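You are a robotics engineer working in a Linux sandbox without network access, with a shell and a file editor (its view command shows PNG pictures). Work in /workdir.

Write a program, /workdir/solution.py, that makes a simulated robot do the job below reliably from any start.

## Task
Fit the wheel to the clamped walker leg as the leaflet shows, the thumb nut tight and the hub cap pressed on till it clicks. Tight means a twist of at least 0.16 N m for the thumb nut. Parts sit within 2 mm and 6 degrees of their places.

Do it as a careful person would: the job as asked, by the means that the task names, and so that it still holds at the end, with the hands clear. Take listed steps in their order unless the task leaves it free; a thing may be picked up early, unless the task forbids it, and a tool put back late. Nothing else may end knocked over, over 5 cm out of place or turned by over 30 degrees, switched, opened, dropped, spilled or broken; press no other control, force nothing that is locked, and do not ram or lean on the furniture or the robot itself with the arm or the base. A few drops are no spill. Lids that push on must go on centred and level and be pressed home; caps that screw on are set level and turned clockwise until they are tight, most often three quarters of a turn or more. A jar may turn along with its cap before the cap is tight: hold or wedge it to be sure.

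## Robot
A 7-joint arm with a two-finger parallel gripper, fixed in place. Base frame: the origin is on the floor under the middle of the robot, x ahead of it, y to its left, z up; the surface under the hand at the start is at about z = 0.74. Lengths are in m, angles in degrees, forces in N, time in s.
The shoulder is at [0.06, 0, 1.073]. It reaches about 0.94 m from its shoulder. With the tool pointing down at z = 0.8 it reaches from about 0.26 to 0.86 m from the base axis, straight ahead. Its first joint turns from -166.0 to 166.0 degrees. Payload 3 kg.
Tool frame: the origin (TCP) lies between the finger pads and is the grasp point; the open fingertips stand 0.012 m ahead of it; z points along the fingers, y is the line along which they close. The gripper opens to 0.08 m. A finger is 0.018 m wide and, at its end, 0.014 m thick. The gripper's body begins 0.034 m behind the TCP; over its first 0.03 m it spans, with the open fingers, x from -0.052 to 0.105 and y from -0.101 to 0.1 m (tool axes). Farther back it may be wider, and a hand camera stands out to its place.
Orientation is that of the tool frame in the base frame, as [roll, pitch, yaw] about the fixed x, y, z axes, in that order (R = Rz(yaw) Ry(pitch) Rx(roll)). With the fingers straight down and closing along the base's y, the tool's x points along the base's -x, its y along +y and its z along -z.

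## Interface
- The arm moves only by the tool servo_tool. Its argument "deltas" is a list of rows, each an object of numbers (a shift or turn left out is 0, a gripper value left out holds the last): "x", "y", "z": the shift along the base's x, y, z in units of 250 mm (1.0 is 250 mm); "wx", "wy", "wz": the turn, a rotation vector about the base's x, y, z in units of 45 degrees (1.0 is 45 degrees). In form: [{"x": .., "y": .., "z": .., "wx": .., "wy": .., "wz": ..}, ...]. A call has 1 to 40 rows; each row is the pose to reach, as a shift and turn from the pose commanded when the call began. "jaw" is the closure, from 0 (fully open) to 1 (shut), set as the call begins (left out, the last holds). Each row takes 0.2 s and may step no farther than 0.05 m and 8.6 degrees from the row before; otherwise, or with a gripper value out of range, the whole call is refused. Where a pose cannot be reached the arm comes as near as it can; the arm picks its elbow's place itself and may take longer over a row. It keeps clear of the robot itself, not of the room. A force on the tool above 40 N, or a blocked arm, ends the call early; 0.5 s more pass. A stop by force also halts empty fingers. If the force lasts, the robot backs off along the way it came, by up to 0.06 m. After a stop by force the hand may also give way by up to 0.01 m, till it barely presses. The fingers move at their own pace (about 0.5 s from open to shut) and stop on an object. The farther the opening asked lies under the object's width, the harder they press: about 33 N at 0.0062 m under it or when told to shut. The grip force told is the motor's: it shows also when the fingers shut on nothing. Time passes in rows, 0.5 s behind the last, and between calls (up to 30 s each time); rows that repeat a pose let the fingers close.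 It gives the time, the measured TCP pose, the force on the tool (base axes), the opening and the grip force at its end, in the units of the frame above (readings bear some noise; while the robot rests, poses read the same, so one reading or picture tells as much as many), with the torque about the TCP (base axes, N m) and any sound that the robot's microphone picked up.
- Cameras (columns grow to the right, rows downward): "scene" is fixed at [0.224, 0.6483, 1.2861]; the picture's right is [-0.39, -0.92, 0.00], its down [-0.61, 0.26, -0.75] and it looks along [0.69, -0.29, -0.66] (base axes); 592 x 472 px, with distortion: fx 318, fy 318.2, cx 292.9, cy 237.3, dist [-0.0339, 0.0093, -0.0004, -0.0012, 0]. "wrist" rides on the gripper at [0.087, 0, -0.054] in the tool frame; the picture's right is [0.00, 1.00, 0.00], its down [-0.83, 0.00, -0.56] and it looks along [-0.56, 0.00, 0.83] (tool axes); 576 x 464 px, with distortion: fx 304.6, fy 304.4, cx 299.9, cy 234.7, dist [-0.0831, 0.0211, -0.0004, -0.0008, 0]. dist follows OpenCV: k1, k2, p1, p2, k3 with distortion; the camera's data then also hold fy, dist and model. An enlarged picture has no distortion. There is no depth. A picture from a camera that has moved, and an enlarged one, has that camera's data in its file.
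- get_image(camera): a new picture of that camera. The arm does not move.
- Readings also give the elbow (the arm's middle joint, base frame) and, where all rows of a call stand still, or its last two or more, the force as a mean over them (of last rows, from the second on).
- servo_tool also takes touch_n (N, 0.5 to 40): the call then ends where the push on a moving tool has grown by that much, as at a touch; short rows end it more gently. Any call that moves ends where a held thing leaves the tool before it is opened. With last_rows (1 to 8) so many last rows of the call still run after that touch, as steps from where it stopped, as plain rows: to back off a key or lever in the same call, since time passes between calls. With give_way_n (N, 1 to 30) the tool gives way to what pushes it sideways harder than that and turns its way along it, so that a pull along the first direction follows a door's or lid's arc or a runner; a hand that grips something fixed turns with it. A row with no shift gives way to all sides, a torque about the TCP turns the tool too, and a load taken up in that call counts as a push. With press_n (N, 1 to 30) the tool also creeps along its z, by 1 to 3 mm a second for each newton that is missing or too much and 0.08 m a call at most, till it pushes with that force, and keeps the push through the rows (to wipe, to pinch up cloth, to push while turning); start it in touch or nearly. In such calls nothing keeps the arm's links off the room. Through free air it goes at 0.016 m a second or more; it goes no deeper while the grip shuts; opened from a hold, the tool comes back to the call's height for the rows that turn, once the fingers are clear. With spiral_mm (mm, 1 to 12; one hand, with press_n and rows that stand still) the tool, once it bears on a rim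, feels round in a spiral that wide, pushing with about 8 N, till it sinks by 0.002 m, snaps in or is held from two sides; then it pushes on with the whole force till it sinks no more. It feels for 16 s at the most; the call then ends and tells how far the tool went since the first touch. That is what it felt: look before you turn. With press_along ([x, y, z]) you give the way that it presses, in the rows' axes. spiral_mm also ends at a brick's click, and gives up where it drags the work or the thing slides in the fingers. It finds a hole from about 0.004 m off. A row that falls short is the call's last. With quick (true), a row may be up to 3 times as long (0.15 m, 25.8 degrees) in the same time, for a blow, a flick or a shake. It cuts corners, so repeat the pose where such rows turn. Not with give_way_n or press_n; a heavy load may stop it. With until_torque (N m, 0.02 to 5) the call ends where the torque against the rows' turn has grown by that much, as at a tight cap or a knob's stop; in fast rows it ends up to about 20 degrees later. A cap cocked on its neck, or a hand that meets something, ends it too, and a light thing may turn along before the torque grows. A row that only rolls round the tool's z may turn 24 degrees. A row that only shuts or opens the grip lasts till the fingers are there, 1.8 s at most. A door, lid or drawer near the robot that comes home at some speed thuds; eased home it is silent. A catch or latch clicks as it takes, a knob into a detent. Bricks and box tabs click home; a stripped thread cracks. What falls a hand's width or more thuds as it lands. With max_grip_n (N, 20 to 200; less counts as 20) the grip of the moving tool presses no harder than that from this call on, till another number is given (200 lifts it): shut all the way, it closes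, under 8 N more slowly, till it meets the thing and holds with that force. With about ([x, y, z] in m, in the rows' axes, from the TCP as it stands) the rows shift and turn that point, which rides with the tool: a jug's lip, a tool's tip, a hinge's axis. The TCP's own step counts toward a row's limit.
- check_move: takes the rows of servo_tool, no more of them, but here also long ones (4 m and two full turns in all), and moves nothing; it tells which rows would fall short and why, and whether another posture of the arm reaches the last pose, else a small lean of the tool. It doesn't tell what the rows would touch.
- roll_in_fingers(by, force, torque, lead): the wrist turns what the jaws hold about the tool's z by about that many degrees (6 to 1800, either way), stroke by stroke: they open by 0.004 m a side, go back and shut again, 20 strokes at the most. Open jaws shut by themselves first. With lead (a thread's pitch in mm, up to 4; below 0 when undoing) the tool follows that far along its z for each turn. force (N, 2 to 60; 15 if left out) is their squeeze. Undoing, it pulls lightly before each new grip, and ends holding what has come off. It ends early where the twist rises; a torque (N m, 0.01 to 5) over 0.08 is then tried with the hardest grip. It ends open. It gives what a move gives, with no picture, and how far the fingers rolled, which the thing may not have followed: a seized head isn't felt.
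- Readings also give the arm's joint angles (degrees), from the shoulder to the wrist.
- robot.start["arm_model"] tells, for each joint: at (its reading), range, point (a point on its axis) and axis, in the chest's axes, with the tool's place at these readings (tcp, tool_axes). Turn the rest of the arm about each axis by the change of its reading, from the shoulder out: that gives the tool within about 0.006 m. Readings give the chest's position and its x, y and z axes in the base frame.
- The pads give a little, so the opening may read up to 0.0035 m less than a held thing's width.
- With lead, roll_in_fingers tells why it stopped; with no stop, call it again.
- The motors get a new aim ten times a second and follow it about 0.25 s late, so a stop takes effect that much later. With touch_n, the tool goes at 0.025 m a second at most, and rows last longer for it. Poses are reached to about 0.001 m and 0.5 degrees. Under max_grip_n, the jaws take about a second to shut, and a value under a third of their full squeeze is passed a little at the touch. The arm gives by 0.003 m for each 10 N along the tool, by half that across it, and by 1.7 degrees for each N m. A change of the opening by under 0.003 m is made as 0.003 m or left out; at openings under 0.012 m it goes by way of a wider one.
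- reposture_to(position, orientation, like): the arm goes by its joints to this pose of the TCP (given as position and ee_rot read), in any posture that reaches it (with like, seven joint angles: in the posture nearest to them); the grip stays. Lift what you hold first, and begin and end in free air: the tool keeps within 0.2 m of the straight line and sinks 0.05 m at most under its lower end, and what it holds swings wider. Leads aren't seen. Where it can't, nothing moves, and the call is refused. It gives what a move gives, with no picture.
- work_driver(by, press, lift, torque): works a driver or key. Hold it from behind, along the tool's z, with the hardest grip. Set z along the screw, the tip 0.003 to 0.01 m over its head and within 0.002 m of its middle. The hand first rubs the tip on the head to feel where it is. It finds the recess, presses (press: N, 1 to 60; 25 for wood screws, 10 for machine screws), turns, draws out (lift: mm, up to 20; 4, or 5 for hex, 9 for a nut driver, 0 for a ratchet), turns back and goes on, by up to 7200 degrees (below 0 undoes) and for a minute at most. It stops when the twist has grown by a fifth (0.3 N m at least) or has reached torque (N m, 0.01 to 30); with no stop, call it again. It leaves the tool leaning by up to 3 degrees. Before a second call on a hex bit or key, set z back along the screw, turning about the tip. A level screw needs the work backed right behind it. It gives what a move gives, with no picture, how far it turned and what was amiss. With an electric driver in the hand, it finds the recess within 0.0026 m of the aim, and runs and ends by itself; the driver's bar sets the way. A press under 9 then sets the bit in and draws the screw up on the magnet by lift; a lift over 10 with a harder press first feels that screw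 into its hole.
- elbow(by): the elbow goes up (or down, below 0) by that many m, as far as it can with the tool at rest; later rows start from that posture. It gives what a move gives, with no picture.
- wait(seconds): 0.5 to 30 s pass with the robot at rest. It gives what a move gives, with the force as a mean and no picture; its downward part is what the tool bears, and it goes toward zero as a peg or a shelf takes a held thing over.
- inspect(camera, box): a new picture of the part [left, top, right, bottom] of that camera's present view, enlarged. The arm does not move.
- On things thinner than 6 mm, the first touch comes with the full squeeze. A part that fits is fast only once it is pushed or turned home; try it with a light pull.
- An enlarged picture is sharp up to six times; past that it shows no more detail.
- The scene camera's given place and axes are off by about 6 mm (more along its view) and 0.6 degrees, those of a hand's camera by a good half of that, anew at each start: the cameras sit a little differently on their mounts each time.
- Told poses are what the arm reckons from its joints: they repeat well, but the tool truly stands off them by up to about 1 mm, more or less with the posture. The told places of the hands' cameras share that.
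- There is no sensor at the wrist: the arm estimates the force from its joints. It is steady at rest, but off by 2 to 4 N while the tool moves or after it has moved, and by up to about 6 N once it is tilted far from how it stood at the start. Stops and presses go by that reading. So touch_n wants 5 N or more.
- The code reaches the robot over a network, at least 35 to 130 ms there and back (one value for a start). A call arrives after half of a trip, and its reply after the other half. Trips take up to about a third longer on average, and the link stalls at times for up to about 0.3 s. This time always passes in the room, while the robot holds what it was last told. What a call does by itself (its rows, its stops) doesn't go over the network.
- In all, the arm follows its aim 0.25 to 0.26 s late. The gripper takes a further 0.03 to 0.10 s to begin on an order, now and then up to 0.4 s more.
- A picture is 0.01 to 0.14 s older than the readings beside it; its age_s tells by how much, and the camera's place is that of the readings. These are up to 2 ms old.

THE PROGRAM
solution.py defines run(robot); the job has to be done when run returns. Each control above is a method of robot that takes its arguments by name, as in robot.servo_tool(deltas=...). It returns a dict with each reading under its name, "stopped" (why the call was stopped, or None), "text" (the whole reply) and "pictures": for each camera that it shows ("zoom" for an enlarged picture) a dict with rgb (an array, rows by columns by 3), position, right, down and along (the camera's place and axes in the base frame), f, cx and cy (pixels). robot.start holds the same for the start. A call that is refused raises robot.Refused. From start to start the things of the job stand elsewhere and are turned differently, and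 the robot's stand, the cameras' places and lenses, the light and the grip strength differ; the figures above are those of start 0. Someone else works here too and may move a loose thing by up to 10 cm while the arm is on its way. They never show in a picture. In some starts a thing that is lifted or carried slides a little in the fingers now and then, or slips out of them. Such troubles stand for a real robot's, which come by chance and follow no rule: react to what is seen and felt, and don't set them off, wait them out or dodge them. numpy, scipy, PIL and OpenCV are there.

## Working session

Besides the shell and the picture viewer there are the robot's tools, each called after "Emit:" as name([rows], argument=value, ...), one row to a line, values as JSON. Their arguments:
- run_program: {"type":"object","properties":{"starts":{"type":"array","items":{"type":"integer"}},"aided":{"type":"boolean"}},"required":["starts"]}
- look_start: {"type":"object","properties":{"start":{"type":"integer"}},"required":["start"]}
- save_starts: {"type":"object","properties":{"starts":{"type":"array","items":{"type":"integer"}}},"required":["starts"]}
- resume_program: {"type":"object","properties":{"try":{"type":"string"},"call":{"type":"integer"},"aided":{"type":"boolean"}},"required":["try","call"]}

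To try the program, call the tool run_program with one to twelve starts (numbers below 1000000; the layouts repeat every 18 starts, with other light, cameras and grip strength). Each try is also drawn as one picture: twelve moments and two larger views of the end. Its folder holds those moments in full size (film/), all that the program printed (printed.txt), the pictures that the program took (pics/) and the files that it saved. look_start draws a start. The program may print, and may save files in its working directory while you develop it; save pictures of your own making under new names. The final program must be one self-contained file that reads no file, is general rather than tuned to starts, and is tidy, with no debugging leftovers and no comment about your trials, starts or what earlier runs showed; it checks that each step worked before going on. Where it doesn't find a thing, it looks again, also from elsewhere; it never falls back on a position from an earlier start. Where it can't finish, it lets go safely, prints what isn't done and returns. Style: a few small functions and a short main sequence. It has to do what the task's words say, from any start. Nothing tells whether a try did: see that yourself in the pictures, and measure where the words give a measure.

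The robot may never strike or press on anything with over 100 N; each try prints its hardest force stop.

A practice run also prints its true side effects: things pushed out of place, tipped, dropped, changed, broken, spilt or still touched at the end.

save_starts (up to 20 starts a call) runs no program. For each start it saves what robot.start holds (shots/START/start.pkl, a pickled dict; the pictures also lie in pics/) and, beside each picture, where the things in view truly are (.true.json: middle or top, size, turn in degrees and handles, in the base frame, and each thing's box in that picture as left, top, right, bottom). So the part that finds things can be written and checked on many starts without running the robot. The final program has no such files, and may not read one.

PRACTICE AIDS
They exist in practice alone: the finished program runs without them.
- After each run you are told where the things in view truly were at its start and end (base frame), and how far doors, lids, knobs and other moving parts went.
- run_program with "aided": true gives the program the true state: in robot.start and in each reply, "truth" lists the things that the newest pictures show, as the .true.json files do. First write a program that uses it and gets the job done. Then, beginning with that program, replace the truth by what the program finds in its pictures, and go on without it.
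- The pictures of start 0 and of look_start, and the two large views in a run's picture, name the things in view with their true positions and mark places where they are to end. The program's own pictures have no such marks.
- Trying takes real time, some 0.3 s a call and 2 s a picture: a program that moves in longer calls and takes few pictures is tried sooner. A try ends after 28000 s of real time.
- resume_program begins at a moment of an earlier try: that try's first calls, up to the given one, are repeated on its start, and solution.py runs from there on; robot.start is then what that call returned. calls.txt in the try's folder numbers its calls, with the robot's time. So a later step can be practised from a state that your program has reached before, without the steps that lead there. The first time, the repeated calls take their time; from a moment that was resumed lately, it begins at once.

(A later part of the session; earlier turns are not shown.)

```bash
cd /workdir && cat src/a_head.py src/b_vision.py src/c_arm.py
```

```text
"""Fit a wheel to the clamped walker leg, in the leaflet's order.

Sleeve, bearing, wheel, bearing, washer, thumb nut and hub cap go on the upright
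axle. All of them are round, so each is found by fitting its circles in enlarged
pictures of the hand camera: where it lies, how it sits in the fingers and where
it has come to rest. Lengths are in m and angles in degrees.
"""
from collections import namedtuple
from contextlib import suppress
from itertools import product

import cv2
import numpy as np
from numpy.linalg import norm
from scipy.optimize import least_squares
from scipy.spatial import cKDTree
from scipy.spatial.transform import Rotation

UP = np.array([0.0, 0.0, 1.0])
MM = 0.001

# ---------------------------------------------------------------- the kit

# A round edge: its radius, its depth under the part's top face, and the side of
# it that shows clearly, as seen from the camera.
WHOLE, NEAR, FAR = 0, 1, -1
Ring = namedtuple("Ring", "radius depth side", defaults=(0.0, WHOLE))
# A part's place is the middle of its top face. "band" is a ring of that face
# with the given colour, "grip" the height of the TCP over it when gripping, and
# "least" the share of its rings' edges that a fit has to find.
Part = namedtuple("Part", "name width radius height grip colour band rings least", defaults=(0.41,))

SLEEVE = Part("spacer sleeve", 19 * MM, 9.5 * MM, 14 * MM, 1 * MM, "black", (5.8 * MM, 8.6 * MM),
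              (Ring(9.47 * MM), Ring(5.25 * MM), Ring(9.5 * MM, 13.8 * MM, NEAR)))
BEARING = Part("bearing", 22 * MM, 11 * MM, 7 * MM, 6.5 * MM, "red", (7.2 * MM, 8.6 * MM),
               (Ring(9.43 * MM), Ring(6.27 * MM)), least=0.55)
WHEEL = Part("wheel", 36 * MM, 63.5 * MM, 34 * MM, 1.5 * MM, "grey", (22 * MM, 42 * MM),
             (Ring(18 * MM), Ring(12.6 * MM), Ring(51.8 * MM, 5.9 * MM), Ring(47.8 * MM, 5.9 * MM)),
             least=0.28)
WASHER = Part("washer", 24 * MM, 12 * MM, 2 * MM, 8 * MM, "brass", (5.5 * MM, 10.5 * MM),
              (Ring(11.96 * MM), Ring(4.43 * MM)))
# In the fingers the washer is seen so flat that only its outline is sharp.
HELD_WASHER = WASHER._replace(rings=(Ring(12 * MM, 0.25 * MM, FAR), Ring(12 * MM, 1.75 * MM, NEAR),
                                     Ring(4.22 * MM, 0.25 * MM, NEAR), Ring(4.22 * MM, 1.75 * MM, FAR)))
NUT = Part("thumb nut", 27 * MM, 13.5 * MM, 13 * MM, 2 * MM, "grey", (5.5 * MM, 11 * MM),
           (Ring(12.52 * MM), Ring(4.38 * MM)))
NUT_UNDERSIDE = NUT._replace(rings=(Ring(12.93 * MM), Ring(5.3 * MM)), least=0.58)
CAP = Part("hub cap", 35 * MM, 17.6 * MM, 11.2 * MM, 4.7 * MM, "red", (0.0, 14 * MM),
           (Ring(17.55 * MM), Ring(17.55 * MM, 11.2 * MM, NEAR)))
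LOOSE_PARTS = (WHEEL, CAP, BEARING, WASHER, NUT, SLEEVE)  # the easiest to tell first
FASTENERS = (NUT, CAP)

# The leaflet's steps, each with the height of the part's place over the axle's tip.
Step = namedtuple("Step", "name part seat")
STEPS = (Step("spacer sleeve", SLEEVE, -49.5 * MM), Step("lower bearing", BEARING, -42.4 * MM),
         Step("wheel", WHEEL, -12.6 * MM), Step("upper bearing", BEARING, -11.3 * MM),
         Step("washer", WASHER, -9.3 * MM), Step("thumb nut", NUT, 4.6 * MM),
         Step("hub cap", CAP, 6.9 * MM))
WHEEL_STEP = STEPS[2]

AXLE_RINGS = (Ring(3.03 * MM), Ring(9.08 * MM, 63.3 * MM))  # the tip and the collar
AXLE_RADIUS = 4 * MM
AXLE_HEIGHT = 115 * MM             # of its tip over the board
PEG_HEIGHT = 7 * MM                # the bearings and the washer lie on pegs
BOARD_SIZE = np.array([0.54, 0.29])
BOARD_THICKNESS = 9 * MM
AXLE_ON_BOARD = np.array([0.02, -0.085])
# Plate, tube and clamps: (from, to) along the leg from the axle, half width, height.
LEG_BOXES = ((-0.215, 0.035, 0.040, 0.012), (-0.250, 0.028, 0.014, 0.052),
             (-0.195, -0.080, 0.032, 0.063))
THREAD_PITCH_MM = 1.25
TIGHT_NM = 0.16
NUT_GRIP_N = 34                    # lets the fingers slide round the tight nut rather than strip it
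SEAT_TOLERANCE = 1.6 * MM

# ---------------------------------------------------------------- the hand

FINGERTIP = 12.4 * MM              # ahead of the TCP
PALM = 34 * MM                     # behind the TCP
# Body, rear bracket, camera and wrist as (low corner, high corner) in tool axes.
HAND_BOXES = (((-0.023, -0.102, -0.100), (0.023, 0.102, -0.034)),
              ((-0.053, -0.020, -0.090), (-0.023, 0.020, -0.044)),
              ((0.068, -0.016, -0.085), (0.106, 0.016, -0.046)),
              ((-0.050, -0.080, -0.140), (0.080, 0.050, -0.104)))
WRIST = 0.207                      # the wrist joint behind the TCP
EASY_REACH = 0.775                 # of the wrist from the first joint's axis, fingers down
WRIST_RANGE = (-95, 140)           # of the yaw, from looking outward
WOUND_UP = 135                     # of the first joint: the arm has little room left to turn
GRIP_ROOM = 13 * MM                # the jaws open this much wider than a part
GENTLE_GRIP_N = 20
LOOK_HEIGHT = 75 * MM              # of the TCP over a part for a close look


class Stuck(Exception):
    """The job cannot go on."""


class Missed(Exception):
    """This attempt at a step failed; another may succeed."""


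# ---------------------------------------------------------------- geometry

def unit(vector):
    return vector / norm(vector)


def heading(vector):
    return np.degrees(np.arctan2(vector[1], vector[0]))


def wrapped(angle):
    return (angle + 180) % 360 - 180


def turn(axis, angle):
    return Rotation.from_rotvec(np.asarray(axis) * angle, degrees=True).as_matrix()


def tilt_of(axis):
    return np.degrees(np.arccos(np.clip(axis[2], -1, 1)))


def frame_on(axis):
    """The least rotation that takes the vertical to this axis."""
    normal = np.cross(UP, axis)
    return turn(unit(normal), tilt_of(axis)) if norm(normal) > 1e-9 else np.eye(3)


def pointing_down(yaw, lean=0.0):
    """Tool axes with the camera looking along yaw and the wrist leant to the camera's side."""
    return turn(UP, yaw) @ turn([0, 1, 0], -lean) @ np.diag([-1.0, 1.0, -1.0])


def at_height(point, z):
    return np.array([point[0], point[1], z])


def apart(first, second):
    """The level distance between places."""
    return norm((first - second)[..., :2], axis=-1)


def circle(count, axis=UP):
    """Unit vectors all round an axis."""
    angles = np.linspace(0, 2 * np.pi, count, endpoint=False)
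    return np.column_stack([np.cos(angles), np.sin(angles)]) @ frame_on(axis)[:, :2].T


def disc(centre, radius):
    return np.vstack([centre + r * circle(48) for r in np.arange(radius, 0, -6 * MM)])


# ---------------------------------------------------------------- pictures

Sighting = namedtuple("Sighting", "centre axis quality")


def camera_pose(picture):
    axes = np.column_stack([picture["right"], picture["down"], picture["along"]])
    return np.array(picture["position"], float), Rotation.from_matrix(axes).as_matrix()


class View:
    """A picture with its lens and the camera's place and axes."""

    def __init__(self, picture, place, axes):
        self.rgb = picture["rgb"]
        self.place, self.axes = place, axes
        self.focal = np.array([picture["f"], picture.get("fy", picture["f"])])
        self.middle = np.array([picture["cx"], picture["cy"]])
        self.distortion = np.array(picture.get("dist", np.zeros(5)), float)

    def pixels(self, points):
        """Where points fall in the picture; far outside if they are beside or behind it."""
        local = (points - self.place) @ self.axes
        flat = local[..., :2] / np.maximum(local[..., 2:], 1e-6)
        x, y = flat[..., :1], flat[..., 1:]
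        r2 = np.minimum(x * x + y * y, 3.0)
        k1, k2, p1, p2, k3 = self.distortion
        skew = np.concatenate([2 * p1 * x * y + p2 * (r2 + 2 * x * x),
                               2 * p2 * x * y + p1 * (r2 + 2 * y * y)], -1)
        bent = flat * (1 + r2 * (k1 + r2 * (k2 + r2 * k3))) + skew
        return np.where(r2 < 3.0, bent * self.focal + self.middle, -1e3)

    def on_plane(self, pixels, point, normal):
        """Where pixels of an enlarged (undistorted) picture meet a plane."""
        rays = np.column_stack([(pixels - self.middle) / self.focal, np.ones(len(pixels))]) @ self.axes.T
        return self.place + rays * ((point - self.place) @ normal / (rays @ normal))[:, None]

    def colours(self, points):
        """The colours at a grid of points, NaN outside the picture."""
        pixels = self.pixels(points).astype(np.float32)
        rgb = self.rgb.astype(np.float32)
        steps = norm(np.diff(pixels[len(pixels) // 2], axis=0), axis=-1)
        blur = 0.35 * float(np.clip(np.median(steps), 2.0, 10.0))
        return cv2.remap(cv2.GaussianBlur(rgb, (0, 0), blur), pixels[..., 0], pixels[..., 1],
                         cv2.INTER_LINEAR, borderValue=(np.nan,) * 3)


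def plane_grid(centre, frame, half, step):
    """A grid of points on the plane through centre that the frame's x and y span."""
    nx, ny = np.round(np.broadcast_to(half, 2) / step).astype(int)
    x, y = np.meshgrid(np.arange(-nx, nx + 1) * step, np.arange(-ny, ny + 1) * step)
    return centre + x[..., None] * frame[:, 0] + y[..., None] * frame[:, 1]


def mosaic(views, points):
    """The colours at a grid of points, each from the first view that shows it."""
    colours = views[0].colours(points)
    for view in views[1:]:
        colours = np.where(np.isnan(colours), view.colours(points), colours)
    return colours


def greenness(rgb):
    return np.nan_to_num((rgb[..., 1] - np.maximum(rgb[..., 0], rgb[..., 2])) / (rgb[..., 1] + 15))


def band_colour(views, part, centre, axis):
    """The median colour of the part's coloured band, were it at this place."""
    points = centre + circle(60, axis)[:, None] * np.linspace(*part.band, 12)[:, None]
    colours = mosaic(views, points).reshape(-1, 3)
    colours = colours[~np.isnan(colours[:, 0])]
    return np.median(colours, axis=0) if len(colours) else np.array([0.0, 255.0, 0.0])


def has_colour(part, rgb):
    red, green, blue = rgb + 8
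    neutral = 0.85 < red / green < 1.35 and 0.6 < blue / green < 1.2
    return {"red": red > 1.5 * max(green, blue),
            "brass": 0.85 < red / green < 1.9 and (blue < 0.6 * green or green > 200),  # or in a glare
            "grey": neutral,
            "black": neutral and green < 130}[part.colour]


def edge_directions(colours):
    """Each pixel's edge direction as a doubled angle, of length 1 at a clear edge and 0 at none."""
    smooth = cv2.GaussianBlur(np.sqrt(colours + 4), (5, 5), 0.8)
    gy, gx = np.gradient(smooth, axis=(0, 1))
    xx, yy, xy = (gx * gx).sum(-1), (gy * gy).sum(-1), (gx * gy).sum(-1)
    return [np.nan_to_num(f / (xx + yy + 0.03)) for f in (xx - yy, 2 * xy)]


def ring_match(directions, radius, towards):
    """How well a circle of this radius in pixels (or its half towards a side) fits round each pixel."""
    size = int(radius) + 3
    y, x = np.mgrid[-size:size + 1, -size:size + 1]
    weight = np.exp(-((np.hypot(x, y) - radius) / 0.9) ** 2)
    if towards.any():
        weight = weight * (x * towards[0] + y * towards[1] > 0.3 * radius)
    angle = 2 * np.arctan2(y, x)
    return sum(cv2.filter2D(field, -1, (weight * wave / weight.sum()).astype(np.float32),
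                            borderType=cv2.BORDER_CONSTANT)
               for field, wave in zip(directions, (np.cos(angle), np.sin(angle))))


def ring_scores(views, rings, centre, frame, half, step):
    """Places on a grid round centre, and how well the rings fit at each in views from one spot."""
    margin = int(max(ring.radius for ring in rings) / step) + 4
    grid = plane_grid(centre, frame, np.add(half, margin * step), step)
    towards = unit((views[0].place - centre) @ frame[:, :2])
    directions = {depth: edge_directions(mosaic(views, grid - depth * frame[:, 2]))
                  for depth in {ring.depth for ring in rings}}
    scores = np.mean([ring_match(directions[ring.depth], ring.radius / step, towards * ring.side)
                      for ring in rings], axis=0)
    inner = np.s_[margin:-margin, margin:-margin]
    return grid[inner], scores[inner]


def peaks(places, scores, least, spacing):
    """The local bests of a score map, best first, as (score, place)."""
    best = (scores >= cv2.dilate(scores, np.ones((spacing, spacing)))) & (scores > least)
    return sorted(zip(scores[best], places[best]), key=lambda peak: -peak[0])


def ring_edges(view, ring, centre, axis, window, axle=None):
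    """The pixels of the strongest edge within a window along a ring, and how many were sought."""
    spokes = circle(90, axis)
    middle = centre - ring.depth * axis
    towards = view.place - middle
    towards = unit(towards - (towards @ axis) * axis)
    shown = (spokes @ towards * ring.side > 0.3) | (ring.side == WHOLE)
    if axle is not None and middle[2] < axle[2] - MM:
        aside = np.abs(spokes @ np.cross(axis, towards)) * ring.radius
        shown &= (spokes @ towards > 0) | (aside > 1.6 * AXLE_RADIUS)
    offsets = np.linspace(-window, window, 25)
    colours = view.colours(middle + spokes[:, None] * (ring.radius + offsets)[:, None])
    slope = norm(np.gradient(np.sqrt(colours + 4), offsets, axis=1), axis=-1)
    shown &= ~np.isnan(slope).any(1)
    spokes, slope = spokes[shown], slope[shown] + 1e-9
    weight = (slope / slope.max(1, keepdims=True)) ** 8
    radii = ring.radius + weight @ offsets / weight.sum(1)
    clear = (slope.max(1) * 2 * window > 0.35) & (np.abs(slope.argmax(1) - 12) < 11)
    return view.pixels(middle + spokes[clear] * radii[clear, None]), len(spokes)


def ring_misfit(view, ring, pixels, centre, axis):
    middle = centre - ring.depth * axis
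    return norm(view.on_plane(pixels, middle, axis) - middle, axis=1) - ring.radius


def fit_rings(views, rings, centre, axis, leeway=(3 * MM, 3.0), axle=None):
    """Refine a rough place and axis, each loosely held within its leeway, to the rings' edges."""
    frame = frame_on(axis)
    pairs = [(view, ring) for view in views for ring in rings]
    fine = [max(0.1 * MM, 0.005 * ring.radius) for _, ring in pairs]

    def pose(x):
        return centre + x[:3] * leeway[0], unit(frame @ [*np.radians(x[3:] * leeway[1]), 1.0])

    def misfits(x):
        return np.concatenate([ring_misfit(view, ring, pixels, *pose(x)) / scale
                               for (view, ring), (pixels, _), scale in zip(pairs, edges, fine)])

    x = np.zeros(5)
    for width in (7, 5, 4, 4):
        edges = [ring_edges(view, ring, *pose(x), width * scale, axle)
                 for (view, ring), scale in zip(pairs, fine)]
        x = least_squares(lambda x: np.r_[np.arcsinh(misfits(x) * 2) / 2, x], x, max_nfev=20).x
    sought = max(sum(count for _, count in edges), 60 * len(views))
    return Sighting(*pose(x), np.sum(np.abs(misfits(x)) < 1.0) / sought)


def find_part(view, part, guesses, half, axle=None):
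    """The best fit of a part within half of any guessed (place, axis), or None."""
    step = np.clip(part.radius / 45, 0.25 * MM, 0.5 * MM)
    rough = []
    for centre, axis in guesses:
        found = peaks(*ring_scores([view], part.rings, centre, frame_on(axis), half, step), 0.15, 9)
        rough += [(score, place, axis) for score, place in found[:2]]
    rough.sort(key=lambda guess: -guess[0])
    fits = [fit_rings([view], part.rings, place, axis, axle=axle) for _, place, axis in rough[:3]]
    fits = [fit for fit in fits if fit.quality > part.least
            and has_colour(part, band_colour([view], part, fit.centre, fit.axis))]
    return max(fits, key=lambda fit: fit.quality, default=None)


def spot_parts(views, part, centre, frame, half):
    """The places, likeliest first, where a part may lie on a level plane."""
    rings = [ring for ring in part.rings if ring.side == WHOLE]
    step = 1 * MM if part is WHEEL else 0.6 * MM
    found = peaks(*ring_scores(views, rings, centre, frame, half, step), 0.6, 15)
    return [place for _, place in found[:30] if has_colour(part, band_colour(views, part, place, UP))]


def find_on_edge(view, part, centre, half):
    """The best match of the oblong that a part on its edge shows from above, within half of centre."""
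    step = 0.5 * MM
    outline = np.zeros(np.round(np.array([part.width, part.height]) / step / 2).astype(int) * 2 + 1)
    outline[:, [0, -1]], outline[[0, -1]] = 1, -1
    inner = np.s_[len(outline):-len(outline), len(outline):-len(outline)]
    matches = []
    for frame in (turn(UP, angle) for angle in range(0, 180, 4)):
        grid = plane_grid(centre, frame, half + len(outline) * step, step)
        scores = cv2.filter2D(edge_directions(view.colours(grid))[0], -1, outline / np.abs(outline).sum())
        best = scores[inner].argmax()
        matches.append(Sighting(grid[inner].reshape(-1, 3)[best], frame[:, 0], scores[inner].max()))
    return max(matches, key=lambda match: match.quality)


# ---------------------------------------------------------------- arm and camera

class Arm:
    """Moves the tool to poses in the base frame and keeps the latest readings."""

    def __init__(self, robot):
        self.robot = robot
        self.shoulder = np.add(robot.start["chest position"], robot.start["arm_model"]["point"][0])
        self.holding = None
        self.read(robot.start)
        self.aim_here()

    def read(self, reply):
        self.reply = reply
        self.place = np.array(reply["position"], float)
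        self.axes = Rotation.from_euler("xyz", reply["ee_rot"], degrees=True).as_matrix()
        self.force = np.array(reply["ft_force"], float)
        self.opening = reply["grip_width"]

    def aim_here(self):
        self.aim, self.aim_axes = self.place, self.axes

    def row(self, place, axes):
        rotation = Rotation.from_matrix(axes @ self.aim_axes.T).as_rotvec(degrees=True)
        values = np.r_[(place - self.aim) / 0.25, rotation / 45]
        return dict(zip(("x", "y", "z", "wx", "wy", "wz"), values.tolist()))

    def follow(self, poses, **options):
        """Run through poses; tells whether the tool got to the last one."""
        for first in range(0, len(poses), 16):
            batch = poses[first:first + 16]
            self.read(self.robot.servo_tool(deltas=[self.row(*pose) for pose in batch], **options))
            self.aim, self.aim_axes = batch[-1]
            cut_short = self.reply["stopped"] or "short by" in self.reply["text"]
            if cut_short:
                self.aim_here()
            self.check_hold()
            if cut_short:
                return False
        return True

    def move(self, place, axes=None, step=0.035, rest=0, **options):
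        """Go straight to a pose in rows of this step, and rest there for some rows."""
        axes = self.aim_axes if axes is None else axes
        shift = place - self.aim
        rotation = Rotation.from_matrix(axes @ self.aim_axes.T).as_rotvec(degrees=True)
        count = int(max(norm(shift) / step, norm(rotation) / 8)) + 1
        shares = np.minimum(np.arange(1, count + rest + 1) / count, 1)
        return self.follow([(self.aim + shift * share, turn(rotation, share) @ self.aim_axes)
                            for share in shares], **options)

    def settle(self, place, axes=None):
        """Go to a pose in free air and take out what the arm misses it by."""
        axes = self.aim_axes if axes is None else axes
        self.move(place, axes, rest=2)
        for _ in range(2):
            skew = np.degrees(Rotation.from_matrix(axes @ self.axes.T).magnitude())
            if norm((place - self.place) * [1, 1, 0.5]) < 0.6 * MM and skew < 0.6:
                break
            self.aim_here()
            self.move(place, axes, rest=2)

    def lower(self, z, force, step=2 * MM):
        """Go straight down to this height or till the push grows by force; tells whether it got there."""
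        return self.move(at_height(self.aim, z), step=step, touch_n=force)

    def unwind(self):
        """Draw the hand up and in, where there is room, and take the plain elbow-up posture."""
        out = unit((self.aim - self.shoulder) * [1, 1, 0])
        self.move(at_height(self.aim, self.shoulder[2]))
        self.move(self.shoulder + 0.45 * out, rest=1)
        plain = [heading(out), -15, 0, 135, 0, 60, wrapped(heading(out) - heading(-self.axes[:, 0]))]
        with suppress(self.robot.Refused):
            self.read(self.robot.reposture_to(position=self.place.tolist(), orientation=self.reply["ee_rot"],
                                              like=np.round(plain).tolist()))
            self.aim_here()

    def can_reach(self, *poses):
        reply = self.robot.check_move(deltas=[self.row(*pose) for pose in poses])
        return "would fall short" not in reply["text"]

    def within_reach(self, place):
        """The nearest place at this height that the arm reaches with ease."""
        out = (place - self.shoulder) * [1, 1, 0]
        return place - unit(out) * (norm(out) - np.clip(norm(out), 0.3, EASY_REACH))

    def open_to(self, width):
        self.holding = None
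        self.read(self.robot.servo_tool(deltas=[{}] * 2, jaw=float(np.clip(1 - width / 0.08, 0, 1))))

    def grip(self, part, force=200):
        self.read(self.robot.servo_tool(deltas=[{}] * 6, jaw=1.0, max_grip_n=force))
        self.holding = part
        self.check_hold()

    def check_hold(self):
        part = self.holding
        if part and not -4.5 * MM < self.opening - part.width < 2 * MM:
            self.open_to(max(part.width, self.opening) + GRIP_ROOM)
            raise Missed(f"the {part.name} is not in the fingers")


class Camera:
    """The hand camera, placed by the tool's pose and its own mount."""

    def __init__(self, arm):
        self.arm = arm
        self.lens = arm.robot.start["pictures"]["wrist"]
        place, axes = camera_pose(self.lens)
        self.offset, self.tilt = (place - arm.place) @ arm.axes, arm.axes.T @ axes

    def view(self, picture):
        arm = self.arm
        return View(picture, arm.place + arm.axes @ self.offset, arm.axes @ self.tilt)

    def whole(self):
        return self.view(self.arm.robot.get_image(camera="wrist")["pictures"]["wrist"])

    def enlarged(self, middle, width):
        size = np.array(self.lens["rgb"].shape[1::-1])
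        half = np.clip(width / size[0], 1 / 6, 0.95) * size / 2
        middle = np.clip(middle, half, size - half)
        box = np.round(np.r_[middle - half, middle + half]).astype(int).tolist()
        return self.view(self.arm.robot.inspect(camera="wrist", box=box)["pictures"]["zoom"])

    def close_up(self, point, radius):
        """An enlarged picture of what lies within a radius of a point."""
        view = self.view(self.lens)
        depth = max((point - view.place) @ view.axes[:, 2], 0.05)
        return self.enlarged(view.pixels(point), 2.3 * radius * view.focal[0] / depth)

    def tiles(self):
        """Enlarged pictures that cover the view above the fingers."""
        height, width = self.lens["rgb"].shape[:2]
        return [self.enlarged(np.array([x * width, y * height]), 0.37 * width)
                for y in (0.18, 0.52) for x in (0.5, 0.18, 0.82)]

    def calibrate(self, looks):
        """Correct the mount so that looks at one thing agree; gives that thing's place, or None."""
        def mount(x):
            return self.offset + x[:3] * 3 * MM, self.tilt @ turn(x[3:], 0.35)

        def places(x):
            offset, tilt = mount(x)
            return np.array([place + axes @ (offset + tilt @ sight) for place, axes, sight in looks])

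        def misfits(x):
            return (places(x) - places(x).mean(axis=0)).ravel()

        x = least_squares(lambda x: np.r_[misfits(x) / (0.33 * MM), x], np.zeros(6)).x
        if np.abs(misfits(x)).max() > 2 * MM:
            return None
        agreed = places(x).mean(axis=0)
        self.offset, self.tilt = mount(x)
        return agreed
```

```bash
cd /workdir && cat src/d_bench.py src/e_hand.py
```

```text
# ---------------------------------------------------------------- the bench

# Where to look for parts: along and across the board from its middle, and the swing of the view.
VIEWPOINTS = ((0, 0, 0), (0.08, 0, 40), (-0.08, 0, -40), (0.25, 0, 0),
              (0, 0.15, 0), (0, -0.1, 0), (-0.25, 0, 0))


def board_outline(view, centre, half):
    """Middle, axes and size of the largest green patch; its y axis points away from the leg."""
    step = 2.5 * MM
    grid = plane_grid(centre, np.eye(3), half, step)
    colours = view.colours(grid)
    green = greenness(colours)
    least = max(0.1, 0.5 * np.median(green[green > 0.11])) if (green > 0.11).any() else 1
    mask = cv2.morphologyEx((green > least).astype(np.uint8), cv2.MORPH_OPEN, np.ones((3, 3)))
    count, labels, stats, _ = cv2.connectedComponentsWithStats(mask)
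    if count < 2 or stats[1:, cv2.CC_STAT_AREA].max() * step ** 2 < 0.01:
        return None
    patch = grid[labels == 1 + stats[1:, cv2.CC_STAT_AREA].argmax()][:, :2]
    middle, size, angle = cv2.minAreaRect(patch.astype(np.float32))
    frame = turn(UP, angle if size[0] > size[1] else angle + 90)
    middle = at_height(middle, centre[2])

    def green_at_leg(frame):
        plate = plane_grid(middle + frame @ [*AXLE_ON_BOARD - [0.09, 0], 0], frame, (0.1, 0.025), step)
        return np.mean(greenness(view.colours(plate)) > least)

    return middle, min(frame, frame @ turn(UP, 180), key=green_at_leg), np.sort(size)[::-1]


class Bench:
    """What is known of the work place, and the looking that keeps it up to date."""

    def __init__(self, arm):
        self.arm, self.camera = arm, Camera(arm)
        self.board = np.array([0.0, 0.0, 0.74 + BOARD_THICKNESS])  # the middle of its top
        self.frame = np.eye(3)                                     # x along the leg, towards the axle
        self.axle = self.board + AXLE_HEIGHT * UP                  # its tip
        self.places = {part: [] for part in LOOSE_PARTS}           # last seen, likeliest first
        self.pegs = []
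        self.fitted = []

    @property
    def yaw(self):
        """The yaw at which the camera looks across the board at the leg."""
        return heading(-self.frame[:, 1])

    @property
    def travel_height(self):
        return self.axle[2] + 0.05

    def travel(self, place, axes):
        """Go up, across above everything on the board, and down."""
        arm = self.arm
        if arm.place[2] < self.travel_height - 5 * MM:
            arm.move(at_height(arm.aim, self.travel_height), step=0.025)
        above = at_height(place, max(place[2], self.travel_height))
        if arm.aim_axes[:, 1] @ axes[:, 1] < -0.5:  # the short way round may pass the wrist's stop
            arm.move(above, pointing_down(heading(place - arm.shoulder) + np.mean(WRIST_RANGE)))
        arm.move(above, axes, rest=1)
        if abs(arm.reply["joint angles"][0]) > WOUND_UP:
            arm.unwind()
            arm.move(above, axes, rest=1)
        if place[2] < self.travel_height:
            arm.move(place, axes, step=0.025, rest=1)

    def hover(self, point, yaw, height, back=0.0):
        """Bring the TCP this high over a point and back from it, to look at it."""
        place = point + height * UP - back * turn(UP, yaw)[:, 0]
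        self.travel(self.arm.within_reach(place), pointing_down(yaw))

    def yaw_within_range(self, place, yaw):
        """The nearest yaw that the wrist joint allows at a place."""
        outward = heading(place - self.arm.shoulder)
        return outward + np.clip(wrapped(yaw - outward), *WRIST_RANGE)

    # -- the board

    def glimpse_board(self, views):
        for view in views:
            outline = board_outline(view, at_height(self.arm.shoulder, self.board[2]), 1.1)
            if outline:
                yield outline

    def find_board(self):
        pictures = self.arm.robot.start["pictures"].values()
        seen = list(self.glimpse_board(View(picture, *camera_pose(picture)) for picture in pictures))
        guesses = [middle for middle, _, size in sorted(seen, key=lambda outline: -outline[2].prod())]
        guesses += [at_height(self.arm.shoulder + 0.6 * turn(UP, angle)[:, 0], self.board[2])
                    for angle in (45, 0, -45, -90, 0, 90)]
        for middle in guesses:
            yaw = heading(middle - self.arm.shoulder)
            for _ in range(3):
                self.hover(middle, self.yaw_within_range(middle, yaw), 0.36, back=0.11)
                outline = board_outline(self.camera.whole(), middle, 0.5)
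                if outline is None:
                    break
                middle, frame, size = outline
                if np.abs(size + 0.008 - BOARD_SIZE).max() < 0.022:  # its edges blur
                    self.board, self.frame = middle, frame
                    self.axle = middle + frame @ [*AXLE_ON_BOARD, AXLE_HEIGHT]
                    return
                yaw = yaw + wrapped(2 * (heading(frame[:, 1]) - yaw)) / 2
        raise Stuck("the kit board is not to be seen")

    # -- loose parts

    def floor_at(self, place):
        """The height of the board, or of the table beside it."""
        on_board = (np.abs((place - self.board) @ self.frame)[:2] < BOARD_SIZE / 2).all()
        return self.board[2] - (0 if on_board else BOARD_THICKNESS)

    def on_leg(self, place):
        along, across, _ = (place - self.axle) @ self.frame
        return any(first < along < last and abs(across) < half for first, last, half, _ in LEG_BOXES)

    def to_fit(self, part):
        """How many of this part are not on the axle yet."""
        return sum(step.part is part and step not in self.fitted for step in STEPS)

    def lying(self):
        """The loose parts with their likeliest places."""
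        return [(part, place) for part in LOOSE_PARTS for place in self.places[part][:self.to_fit(part)]]

    def overview(self, viewpoint):
        """Look down on the board, or on a spot beside its middle; gives that spot and the views."""
        along, across, swing = viewpoint
        middle = self.board + self.frame @ [along, across, 0]
        self.hover(middle, self.yaw_within_range(middle, self.yaw + swing), 0.30, back=0.06)
        return middle, self.camera.tiles()

    def survey(self, viewpoint=VIEWPOINTS[0], parts=LOOSE_PARTS):
        """Note where these parts lie."""
        middle, tiles = self.overview(viewpoint)
        self.places.update({part: [] for part in parts})
        for part in filter(self.to_fit, parts):
            rest = PEG_HEIGHT if part in (BEARING, WASHER) else 0.0
            found = spot_parts(tiles, part, middle + (rest + part.height) * UP, self.frame, (0.32, 0.2))
            taken = self.lying()
            found.sort(key=lambda place: any(apart(place, spot) < other.radius for other, spot in taken))
            self.places[part] = [place for place in found if not self.on_leg(place)][:self.to_fit(part) + 1]

    def look_closely(self, part, place):
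        """The part, if it lies face up about here at a height that fits it."""
        rests = (PEG_HEIGHT, 0.0) if part in (BEARING, WASHER) else (0.0,)
        guesses = [(at_height(place, self.floor_at(place) + rest + part.height), UP) for rest in rests]
        view = self.camera.close_up(place, part.radius + 16 * MM)
        seen = find_part(view, part, guesses, 14 * MM)
        if seen is None or part is NUT and find_part(view, NUT_UNDERSIDE, guesses, 14 * MM):
            return None
        found = seen.centre[2] - part.height - self.floor_at(seen.centre)
        return seen if any(abs(found - rest) < 3 * MM for rest in rests) else None

    def obstacles(self, besides, fitted):
        """Points on the tops of all things but the one at a place, with these steps done."""
        foot = at_height(self.axle, self.board[2])
        points = [plane_grid(foot + self.frame @ [(first + last) / 2, 0, height], self.frame,
                             ((last - first) / 2, half), 4 * MM).reshape(-1, 3)
                  for first, last, half, height in LEG_BOXES]
        points += [disc(self.axle, AXLE_RADIUS)]
        points += [disc(self.axle + step.seat * UP, step.part.radius) for step in fitted]
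        tops = [(part.radius, place) for part, place in self.lying()]
        tops += [(AXLE_RADIUS, peg) for peg in self.pegs]
        points += [disc(place, radius) for radius, place in tops if apart(place, besides) > 10 * MM]
        return np.vstack(points)

    def free_spot(self, part, near):
        """The nearest place on the board with room all round, out from under the fitted wheel."""
        spots = plane_grid(self.board, self.frame, BOARD_SIZE / 2 - 0.04, 0.01).reshape(-1, 3)
        room = cKDTree(self.obstacles(near, STEPS[:3])[:, :2]).query(spots[:, :2])[0] - part.radius
        good = (apart(spots, self.axle) > 0.145) & (apart(spots, self.arm.shoulder) < EASY_REACH)
        cost = apart(spots, near) + 10 * np.maximum(0.04 - room, 0)
        return at_height(spots[good][cost[good].argmin()], self.board[2] + part.height)

    # -- exact measures

    def sight_from_around(self, place):
        """Looks at a bearing from several sides: the tool's pose and its place in camera axes, or None."""
        looks = []
        for swing, height, back in ((0, 0.16, -0.06), (0, 0.08, 0), (-45, 0.08, 0), (90, 0.08, 0)):
            self.hover(place, self.yaw_within_range(place, self.yaw + swing), height, back)
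            view = self.camera.close_up(place, 0.025)
            seen = find_part(view, BEARING, [(place, UP)], 0.014)
            if seen is None:
                return None
            place = seen.centre
            looks.append((self.arm.place, self.arm.axes, (place - view.place) @ view.axes))
        return looks

    def shift_heights(self, rise):
        self.board, self.axle = self.board + rise * UP, self.axle + rise * UP

    def calibrate_camera(self):
        """Find how the camera sits on the hand, and about how high the board is."""
        for viewpoint in VIEWPOINTS:
            self.survey(viewpoint)
            for place in self.places[BEARING][:2]:
                looks = self.sight_from_around(place)
                top = self.camera.calibrate(looks) if looks else None
                if top is not None:
                    self.shift_heights(top[2] - BEARING.height - PEG_HEIGHT - self.board[2])
                    return
        raise Stuck("no bearing is to be seen clearly")

    def see_axle(self, swings):
        """Place the axle by views from these sides, whether the bearing lay on its peg or beside it."""
        views, found = [], []
        for swing in swings:
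            self.hover(self.axle, self.yaw_within_range(self.axle, self.yaw + swing), 0.05)
            views.append(self.camera.close_up(self.axle - 0.03 * UP, 0.045))
        for tip in (self.axle, self.axle + PEG_HEIGHT * UP):
            maps = [ring_scores([view], AXLE_RINGS, tip, np.eye(3), 0.02, 0.25 * MM) for view in views]
            found += peaks(maps[0][0], np.mean([scores for _, scores in maps], axis=0), 0.3, 9)
        if found:
            _, rough = max(found, key=lambda peak: peak[0])
            self.axle = fit_rings(views, AXLE_RINGS, rough, UP, (2 * MM, 0.05), rough).centre
            self.board = at_height(self.board, self.axle[2] - AXLE_HEIGHT)
        return bool(found)

    def feel_axle(self):
        """Touch the tip till two touches agree: pictures do not tell how high the camera sits."""
        arm, expected = self.arm, self.axle[2] + FINGERTIP
        arm.open_to(0)
        rise = 20 * MM
        for _ in range(4):
            arm.settle(at_height(self.axle, expected + rise + 3 * MM), pointing_down(self.yaw))
            if arm.lower(expected - 20 * MM, 6):
                break
            before, rise = rise, arm.place[2] - expected
            if abs(rise - before) < MM:
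                self.camera.offset = self.camera.offset + rise * UP @ arm.axes
                self.shift_heights(rise)
                return True
        return False

    def find_axle(self):
        if not any(self.see_axle(swings) and self.feel_axle() for swings in ((-40, 50, 0), (-20, 25, 70))):
            raise Stuck("the axle is not to be found")

    def height_on_axle(self, step):
        """How far above its seat the step's part sits on the axle, or None; follows the axle's tip."""
        part, seat = step.part, self.axle + step.seat * UP
        span = max(part.height - step.seat, 10 * MM)  # up to where it would stand on the tip
        for swing in (0, 45):
            self.hover(self.axle, self.yaw_within_range(self.axle, self.yaw + swing), 0.05)
            view = self.camera.close_up(seat + span / 3 * UP, part.radius + span / 2)
            guesses = [(seat + rise * UP, UP) for rise in np.arange(0, span, 6 * MM)]
            seen = find_part(view, part, guesses, 4 * MM, self.axle)
            if seen and apart(seen.centre, self.axle) < 4 * MM:
                if swing == 0 and part not in FASTENERS:
                    self.follow_tip(view)
                ray = seen.centre - view.place
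                top = view.place[2] + ray[2] * apart(self.axle, view.place) / norm(ray[:2])
                cocked = part.radius * norm(seen.axis[:2]) if part is BEARING else 0.0
                return top + cocked - seat[2]
        return None

    def follow_tip(self, view):
        """The leg may have shifted a little on the board."""
        found = peaks(*ring_scores([view], AXLE_RINGS[:1], self.axle, np.eye(3), 2.5 * MM, 0.2 * MM), 0.4, 9)
        if found:
            shift = found[0][1] - self.axle
            self.axle = self.axle + shift * (1.0 if norm(shift) > MM else 0.4)


# ---------------------------------------------------------------- picking and carrying

Grasp = namedtuple("Grasp", "place yaw lean")
Hold = namedtuple("Hold", "centre axis lean")  # a held part's place and axis in tool axes


def square_hold(depth):
    """The hold of a part that sits straight in the fingers, its top this far ahead of the TCP."""
    return Hold(np.array([0, 0, depth]), -UP, 0)


def clearance(points, place, axes, opening):
    """The least gap between these points and the hand as it comes straight down to a pose."""
    boxes = list(HAND_BOXES)
    for side in (-1, 1):
        for thick, first, last in ((14 * MM, -8 * MM, FINGERTIP), (27 * MM, -PALM, -8 * MM)):
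            inner, outer = sorted(side * (opening / 2 + np.array([0, thick])))
            boxes.append(((-10 * MM, inner, first), (10 * MM, outer, last)))
    local = np.vstack([(points - place - rise * UP) @ axes for rise in np.arange(0, 0.11, 0.02)])
    return min(norm(local - np.clip(local, low, high), axis=1).min(initial=1.0) for low, high in boxes)


def lies_low(bench, part, top):
    """Whether a part is so low that only the very ends of the fingers can take it."""
    return part is WASHER and top[2] < bench.floor_at(top) + PEG_HEIGHT


def grip_place(bench, part, top, yaw, lean):
    """Where the TCP is to grip a part, its fingertips no lower than the surface."""
    lowest = pointing_down(yaw, lean) @ [7 * MM if lean else 0, 0, FINGERTIP]
    if lies_low(bench, part, top):
        return at_height(top, bench.floor_at(top)) - lowest
    return at_height(top, max(top[2] + part.grip, bench.floor_at(top) - lowest[2]))


def grasps(bench, part, top, fitted):
    """The grasps of a part that keep the hand clear with these steps done, best first."""
    points = bench.obstacles(top, fitted)
    points = points[apart(points, top) < 0.17]
    for lean, stretch in ((0, 0), (8, 0), (16, 0), (24, 0), (24, 0.02)):
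        options = []
        for swing in range(-130, 131, 10):
            yaw = bench.yaw_within_range(top, bench.yaw + swing)
            place, axes = grip_place(bench, part, top, yaw, lean), pointing_down(yaw, lean)
            if apart(place - WRIST * axes[:, 2], bench.arm.shoulder) < EASY_REACH + stretch:
                gap = clearance(points, place, axes, part.width + GRIP_ROOM)
                if gap > 3 * MM:
                    options.append((abs(swing) - 15 * min(gap / MM, 10), Grasp(place, yaw, lean)))
        yield from (grasp for _, grasp in sorted(options, key=lambda option: option[0]))


def plan_grasp(bench, part, top):
    """The best grasp that the arm can reach, or None."""
    for grasp in grasps(bench, part, top, bench.fitted):
        axes = pointing_down(grasp.yaw, grasp.lean)
        if bench.arm.can_reach((grasp.place + LOOK_HEIGHT * UP, axes), (grasp.place, axes)):
            return grasp
    return None


def approach(bench, part, place):
    """Bring the hand over a part said to lie here; gives its sighting and the grasp, or None."""
    for _ in range(3):
        grasp = plan_grasp(bench, part, place)
        if grasp is None:
            return None
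        bench.arm.open_to(part.width + GRIP_ROOM)
        bench.travel(grasp.place + LOOK_HEIGHT * UP, pointing_down(grasp.yaw, grasp.lean))
        seen = bench.look_closely(part, place)
        if seen is None:
            return None
        if apart(seen.centre, place) < 4 * MM:
            return seen, grasp._replace(place=grip_place(bench, part, seen.centre, grasp.yaw, grasp.lean))
        place = seen.centre
    return None


def search(bench, part):
    """Try the known places of a part, then look over the bench from one spot after another."""
    for viewpoint in (None,) + VIEWPOINTS:
        if viewpoint:
            bench.survey(viewpoint, LOOSE_PARTS if viewpoint is VIEWPOINTS[0] else (part,))
        while bench.places[part]:
            found = approach(bench, part, bench.places[part].pop(0))
            if found:
                return found
    if part is not WHEEL and recover(bench, part):
        raise Missed(f"the {part.name} had fallen over and was turned")
    raise Stuck(f"the {part.name} is not to be found where the hand can take it")


def pick(bench, part):
    """Find a part, grip it and lift it; gives how it sits in the fingers."""
    arm = bench.arm
    seen, grasp = search(bench, part)
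    arm.settle(grasp.place + 0.025 * UP)
    arm.lower(grasp.place[2], 8, step=4 * MM)
    if arm.place[2] > grasp.place[2] + 2 * MM:
        raise Missed(f"the fingers met something beside the {part.name}")
    if lies_low(bench, part, seen.centre):  # feel for the surface, and shut gently so as not to ride up
        arm.lower(grasp.place[2] - 4 * MM, 6, step=0.5 * MM)
        arm.grip(part, GENTLE_GRIP_N)
    else:
        arm.grip(part)
    del bench.places[part][bench.to_fit(part) - 1:]
    if seen.centre[2] - part.height > bench.floor_at(seen.centre) + PEG_HEIGHT / 2:
        bench.pegs.append(seen.centre)
    hold = Hold((seen.centre - arm.place) @ arm.axes * [1, 0, 1], UP @ arm.axes, grasp.lean)
    arm.move(arm.aim + 0.015 * UP, step=5 * MM)
    return hold


def measure_hold(bench, part, hold):
    """Look at how a part sits in the fingers now, in case it has slid."""
    arm = bench.arm
    centre = arm.place + arm.axes @ hold.centre
    view = bench.camera.close_up(centre, part.radius + 8 * MM)
    guesses = [(centre, turn(arm.axes[:, 1], tilt) @ arm.axes @ hold.axis) for tilt in (0, -8, 8, -16, 16)]
    seen = find_part(view, HELD_WASHER if part is WASHER else part, guesses, 8 * MM)
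    if seen is None:
        return hold
    centre, axis = (seen.centre - arm.place) @ arm.axes * [1, 0, 1], seen.axis @ arm.axes
    ray = unit(centre - bench.camera.offset)  # the picture says least about the distance
    centre = centre + ray * np.clip((hold.centre[0] - centre[0]) / ray[0], -1.2 * MM, 1.2 * MM)
    return Hold(centre, axis if norm(axis - hold.axis) > np.radians(3.5) else hold.axis, hold.lean)


def carry(bench, part, hold, spot, yaw):
    """Carry a part over a spot and stand it upright there, its top at the spot's height."""
    arm = bench.arm
    bench.travel(at_height(spot, bench.travel_height), pointing_down(yaw, hold.lean))
    hold = measure_hold(bench, part, hold)
    axes = frame_on(arm.aim_axes @ hold.axis).T @ arm.aim_axes
    place = spot - axes @ hold.centre
    arm.move(at_height(place, arm.aim[2]), axes)
    arm.settle(place, axes)
    if apart(arm.place, place) > 3 * MM:
        raise Stuck(f"the arm cannot bring the {part.name} to its place")
    return hold


def let_go(arm, part):
    arm.open_to(part.width + 9 * MM)
    arm.move(arm.aim + 0.02 * UP, step=7 * MM)


def set_aside(bench, part, hold):
    """Put the held part down where there is room for the hand."""
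    arm = bench.arm
    spot = bench.free_spot(part, arm.place)
    yaws = (grasp.yaw for grasp in grasps(bench, part, spot, bench.fitted) if grasp.lean >= hold.lean)
    carry(bench, part, hold, spot + 0.025 * UP, next(yaws, bench.yaw))
    arm.lower(arm.aim[2] - 0.026, 6)
    let_go(arm, part)
    bench.places[part].insert(0, spot)


def make_room_for_wheel(bench):
    """Move away the parts that the fitted wheel would hang over."""
    for part, place in bench.lying():
        if part is not WHEEL and bench.places[part][0] is place:
            grasp = next(grasps(bench, part, place, STEPS[:3]), None)
            if grasp is None or grasp.lean:
                set_aside(bench, part, pick(bench, part))
```

```bash
cd /workdir && cat src/f_steps.py; cat src/topple.py; cat mkres.py; ls
```

```text
# ---------------------------------------------------------------- the steps
# Each part has a way to put it on and a way to drive it home. Both tell whether
# it proved as fast as it has to be: the nut by its twist, the cap by its click.

# Where to feel for the axle, in the tool's x and y. The jaws centre a part in y alone.
NUDGES_MM = ((0.7, 0), (-0.7, 0), (0, 0.7), (0, -0.7), (1.6, 0), (-1.6, 0),
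             (0, 1.4), (0, -1.4), (2.6, 0), (-2.6, 0), (3.8, 0), (-3.8, 0))


def bring_to_axle(bench, part, clear):
    """Fetch a part and hold it upright over the axle, its underside this far over the tip."""
    hold = pick(bench, part)
    if part in (WASHER, NUT) and hold.lean:  # these need an upright hand
        set_aside(bench, part, hold)
        hold = pick(bench, part)
    return carry(bench, part, hold, bench.axle + (part.height + clear) * UP, bench.yaw)


def thread_on(arm, z):
    """Lower the held part along the axle to this height of the TCP, easing it off any catch."""
    start = arm.aim
    for nudge in NUDGES_MM:
        arm.lower(z, 9)
        if arm.place[2] < z + 1.5 * MM:
            return
        arm.move(arm.aim + 3 * MM * UP)
        arm.settle(at_height(start + arm.aim_axes[:, :2] @ nudge * MM, arm.aim[2]))
    arm.lower(z, 9)


def slide_on(bench, step):
    """Take a part down the axle as far as the fingers can go, and let it go."""
    arm, part = bench.arm, step.part
    bring_to_axle(bench, part, 4 * MM)
    over_top = arm.aim[2] - (bench.axle[2] + part.height + 4 * MM)
    lowest = bench.axle[2] - PALM + 5 * MM
    if WHEEL_STEP in bench.fitted:
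        lowest = bench.axle[2] + WHEEL_STEP.seat + FINGERTIP + 1 * MM
    thread_on(arm, max(bench.axle[2] + step.seat + over_top, lowest))
    if arm.place[2] - over_top - part.height > bench.axle[2] - 4 * MM:
        set_aside(bench, part, square_hold(over_top))
        raise Missed(f"the {step.name} would not go over the axle's tip")
    let_go(arm, part)
    return True


def push_home(bench, step, height):
    """Straddle the axle with the fingertips and press a hanging part down level, twice crosswise."""
    arm = bench.arm
    arm.open_to(13 * MM)
    for swing in (60, 0):
        axes = pointing_down(bench.yaw_within_range(bench.axle, bench.yaw + swing))
        arm.settle(bench.axle + (max(step.seat + height, -0.02) + FINGERTIP + 8 * MM) * UP, axes)
        start = arm.aim
        arm.lower(bench.axle[2] + max(step.seat + FINGERTIP - 5 * MM, 4 * MM - PALM), 9)
        arm.move(start, step=0.02)
    return True


def twists_while_turning(arm, angle):
    """Turn the tool clockwise in small steps; gives the torque read at each."""
    twists = []
    for _ in range(round(angle / 3)):
        arm.move(arm.aim, turn(UP, -3) @ arm.aim_axes, rest=1)
        twists.append(arm.reply["wrist_torque"][2])
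    return twists


def turn_nut_home(bench, place):
    """Turn the nut on till the fingers slide round it; gives the twist that it stands."""
    arm = bench.arm
    arm.settle(place, pointing_down(bench.yaw_within_range(place, bench.yaw - 40) + 90))
    unloaded = np.mean(twists_while_turning(arm, 21))
    arm.grip(NUT, NUT_GRIP_N)
    twists = twists_while_turning(arm, 69)
    arm.open_to(NUT.width + GRIP_ROOM)
    return np.convolve(twists, np.ones(3) / 3, "valid").max() - unloaded


def tighten(bench):
    """Run the started nut down its thread; tells whether it proved tight."""
    arm = bench.arm
    for _ in range(7):
        arm.holding = None
        arm.read(arm.robot.roll_in_fingers(by=720, force=15, torque=1.4 * TIGHT_NM, lead=THREAD_PITCH_MM))
        arm.aim_here()
        place = at_height(bench.axle, arm.place[2])
        if arm.reply["stopped"] and turn_nut_home(bench, place) > 1.4 * TIGHT_NM:
            return True
        arm.settle(place, pointing_down(bench.yaw))
    return False


def screw_on(bench, step):
    """Set the nut level on the thread with a light push and screw it down."""
    arm = bench.arm
    bring_to_axle(bench, NUT, 4 * MM)
    arm.lower(arm.aim[2] - 10 * MM, 5, step=1 * MM)
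    arm.follow([(arm.aim, arm.aim_axes)] * 8, press_n=5)
    return tighten(bench)


def screw_home(bench, step, height):
    bench.arm.open_to(NUT.width + GRIP_ROOM)
    bench.arm.settle(bench.axle + (step.seat + height + NUT.grip) * UP, pointing_down(bench.yaw))
    return tighten(bench)


def press_till_click(arm, reach):
    """Go down to a touch within reach and press harder and harder; tells whether a click was heard."""
    arm.lower(arm.aim[2] - reach, 5)
    for _ in range(16):
        if "heard: snap" in arm.reply["text"] or arm.force[2] > 32:
            break
        arm.move(arm.aim - 1.4 * MM * UP, rest=1)
    clicked = "heard: snap" in arm.reply["text"]
    arm.move(arm.place, arm.aim_axes)
    return clicked


def press_on(bench, step):
    """Set the cap on the nut, centred and level, and press it till it clicks."""
    bring_to_axle(bench, CAP, 8 * MM)
    clicked = press_till_click(bench.arm, 12 * MM)
    let_go(bench.arm, CAP)
    return clicked


def press_home(bench, step, height):
    bench.arm.open_to(13 * MM)
    bench.arm.settle(bench.axle + (step.seat + height + FINGERTIP + 8 * MM) * UP, pointing_down(bench.yaw))
    return press_till_click(bench.arm, 10 * MM)


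def do_step(bench, step):
    """Put a part on, and work it home till it is seen on its seat and proved fast."""
    put_on, drive_home = {NUT: (screw_on, screw_home), CAP: (press_on, press_home)}.get(
        step.part, (slide_on, push_home))
    height = None
    for _ in range(8):
        try:
            if step is WHEEL_STEP and height is None:
                make_room_for_wheel(bench)
            fast = put_on(bench, step) if height is None else drive_home(bench, step, height)
        except Missed as trouble:
            print(f"Another attempt is needed: {trouble}.")
            fast = step.part not in FASTENERS
        height = bench.height_on_axle(step)
        if height is None:
            bench.survey()
        elif fast and abs(height) < SEAT_TOLERANCE:
            bench.fitted.append(step)
            return
    raise Stuck(f"the {step.name} would not go home")


def withdraw(bench):
    """Leave what is still held on the axle or on the board, and take the hand clear."""
    arm, part = bench.arm, bench.arm.holding
    with suppress(Missed, arm.robot.Refused):
        if part and apart(arm.place, bench.axle) < AXLE_RADIUS and arm.place[2] < bench.axle[2] + part.height:
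            let_go(arm, part)
        elif part:
            set_aside(bench, part, square_hold(part.grip))
    arm.move(at_height(arm.aim, max(arm.aim[2], bench.travel_height + 0.08)), step=0.025)


def run(robot):
    bench = Bench(Arm(robot))
    try:
        bench.find_board()
        bench.calibrate_camera()
        bench.find_axle()
        bench.survey()
        for step in STEPS:
            do_step(bench, step)
        print("The wheel is fitted, the thumb nut is tight and the hub cap has clicked on.")
    except (Stuck, robot.Refused) as trouble:
        undone = [step.name for step in STEPS if step not in bench.fitted]
        print(f"Stopped: {trouble}. Not fitted: {', '.join(undone)}.")
    withdraw(bench)

# ---- development: stand each part on its edge once, to exercise the recovery
_pick0=pick; _DONE=set(); _RNG=np.random.default_rng()
def pick(bench, part):
    if part in _DONE or part in (WHEEL,WASHER) or (part is BEARING and bench.to_fit(part)>1) or not any(s.part is part for s in STEPS[len(bench.fitted):len(bench.fitted)+1]): return _pick0(bench, part)
    _DONE.add(part)
    seen,grasp=search(bench,part); middle=seen.centre-part.height/2*UP
    place=rocking_place(bench,part,[29,0,-53])
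    if place is None or grasp.lean:
        _b.print('NO ROOM to topple',part.name); bench.places[part].insert(0,seen.centre); return _pick0(bench,part)
    spot,yaw=place
    if part is BEARING: bench.pegs.append(seen.centre)
    bench.places[part]=[]
    rock(bench,part,middle,(grasp.yaw,0),spot,(yaw,0))
    rock(bench,part,spot,(yaw,29),spot,(yaw,-53))
    middle=at_height(spot,bench.board[2]+part.radius)
    for _ in range(50):
        to=bench.board+bench.frame@[_RNG.uniform(-0.15,0.2),_RNG.uniform(-0.01,0.12),part.radius]; y2=_RNG.uniform(-180,180)
        if apart(to,bench.axle)>0.1 and cKDTree(bench.obstacles(spot,bench.fitted)[:,:2]).query(to[:2])[0]>0.03 and has_room(bench,part,to,y2,[0]): break
    rock(bench,part,middle,(yaw,0),to,(y2,0))
    _b.print(_t(),'TOPPLED',part.name,np.round(to,3),round(y2))
    raise Missed('toppled')
import sys,pickle,re,os,numpy as np
run,n,part,body=sys.argv[1:5]
L=pickle.load(open(f'runs/{run}/log.pkl','rb')); l=L[-1]
off=(l['place']-l['p'])@l['R']; tilt=l['R'].T@l['axes']
T=open(f'runs/{run}/trace.txt').read()
num=lambda s:[float(x) for x in s.split()]
m=re.search(r'find_board.*?\[([^\]]*)\] yaw (\S+)',T[T.index('find_board')-0:]); board=num(m.group(1)); yaw=float(m.group(2))
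axle=num(re.findall(r'(?:find_axle.*?|axle )\[([^\]]*)\]',T)[-1]); board[2]=axle[2]-0.115
os.system('./build.sh >/dev/null')
open('solution.py','a').write(f'''
import pickle
PART={part}
def setup(robot):
    S=pickle.load(open('/workdir/shots/5003/start.pkl','rb'))
    class Proxy:
        def __getattr__(self,k): return getattr(robot,k)
    r=Proxy(); r.start=dict(robot.start,arm_model=S['arm_model'],pictures=robot.get_image(camera='wrist')['pictures'])
    for k in ('position','ee_rot','ft_force','grip_width','chest position','joint angles','elbow','t'): r.start.setdefault(k,S[k])
    arm=Arm(r); bench=Bench(arm)
    arm.read(robot.wait(seconds=0.5)); arm.aim_here()
    bench.camera.offset=np.array({off.tolist()}); bench.camera.tilt=np.array({tilt.tolist()})
    bench.board=np.array({board}); bench.frame=turn(UP,{yaw+90}); bench.axle=np.array({axle})
    bench.fitted=list(STEPS[:{n}])
    return bench
def print(*a):
    s=' '.join(map(str,a)); _OUT.append(s)
    if any(k in s for k in ('EDGE','turn_face','rocking_place','Another','!')): _b.print(s[:200])
'''+open(body).read())
ana.py
base.py
build.sh
cal.pkl
cal1.py
cal2.py
cal3.py
cal4.py
cam5003.pkl
edge1.py
edge2.py
exp_base.py
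final.py
flip1.py
geo.py
geo2.py
lab.py
lay.py
mkres.py
mont.py
mount0.npy
pics
pics.py
q.py
runs
shots
show.py
solution.py
src
src_v1
src_v2
src_v3
src_v3b
src_v4
start0
vis.py
wash1.py
wash2.py
wash3.py
wash4.py
wash5.py
wash6.py
washers.pkl
```

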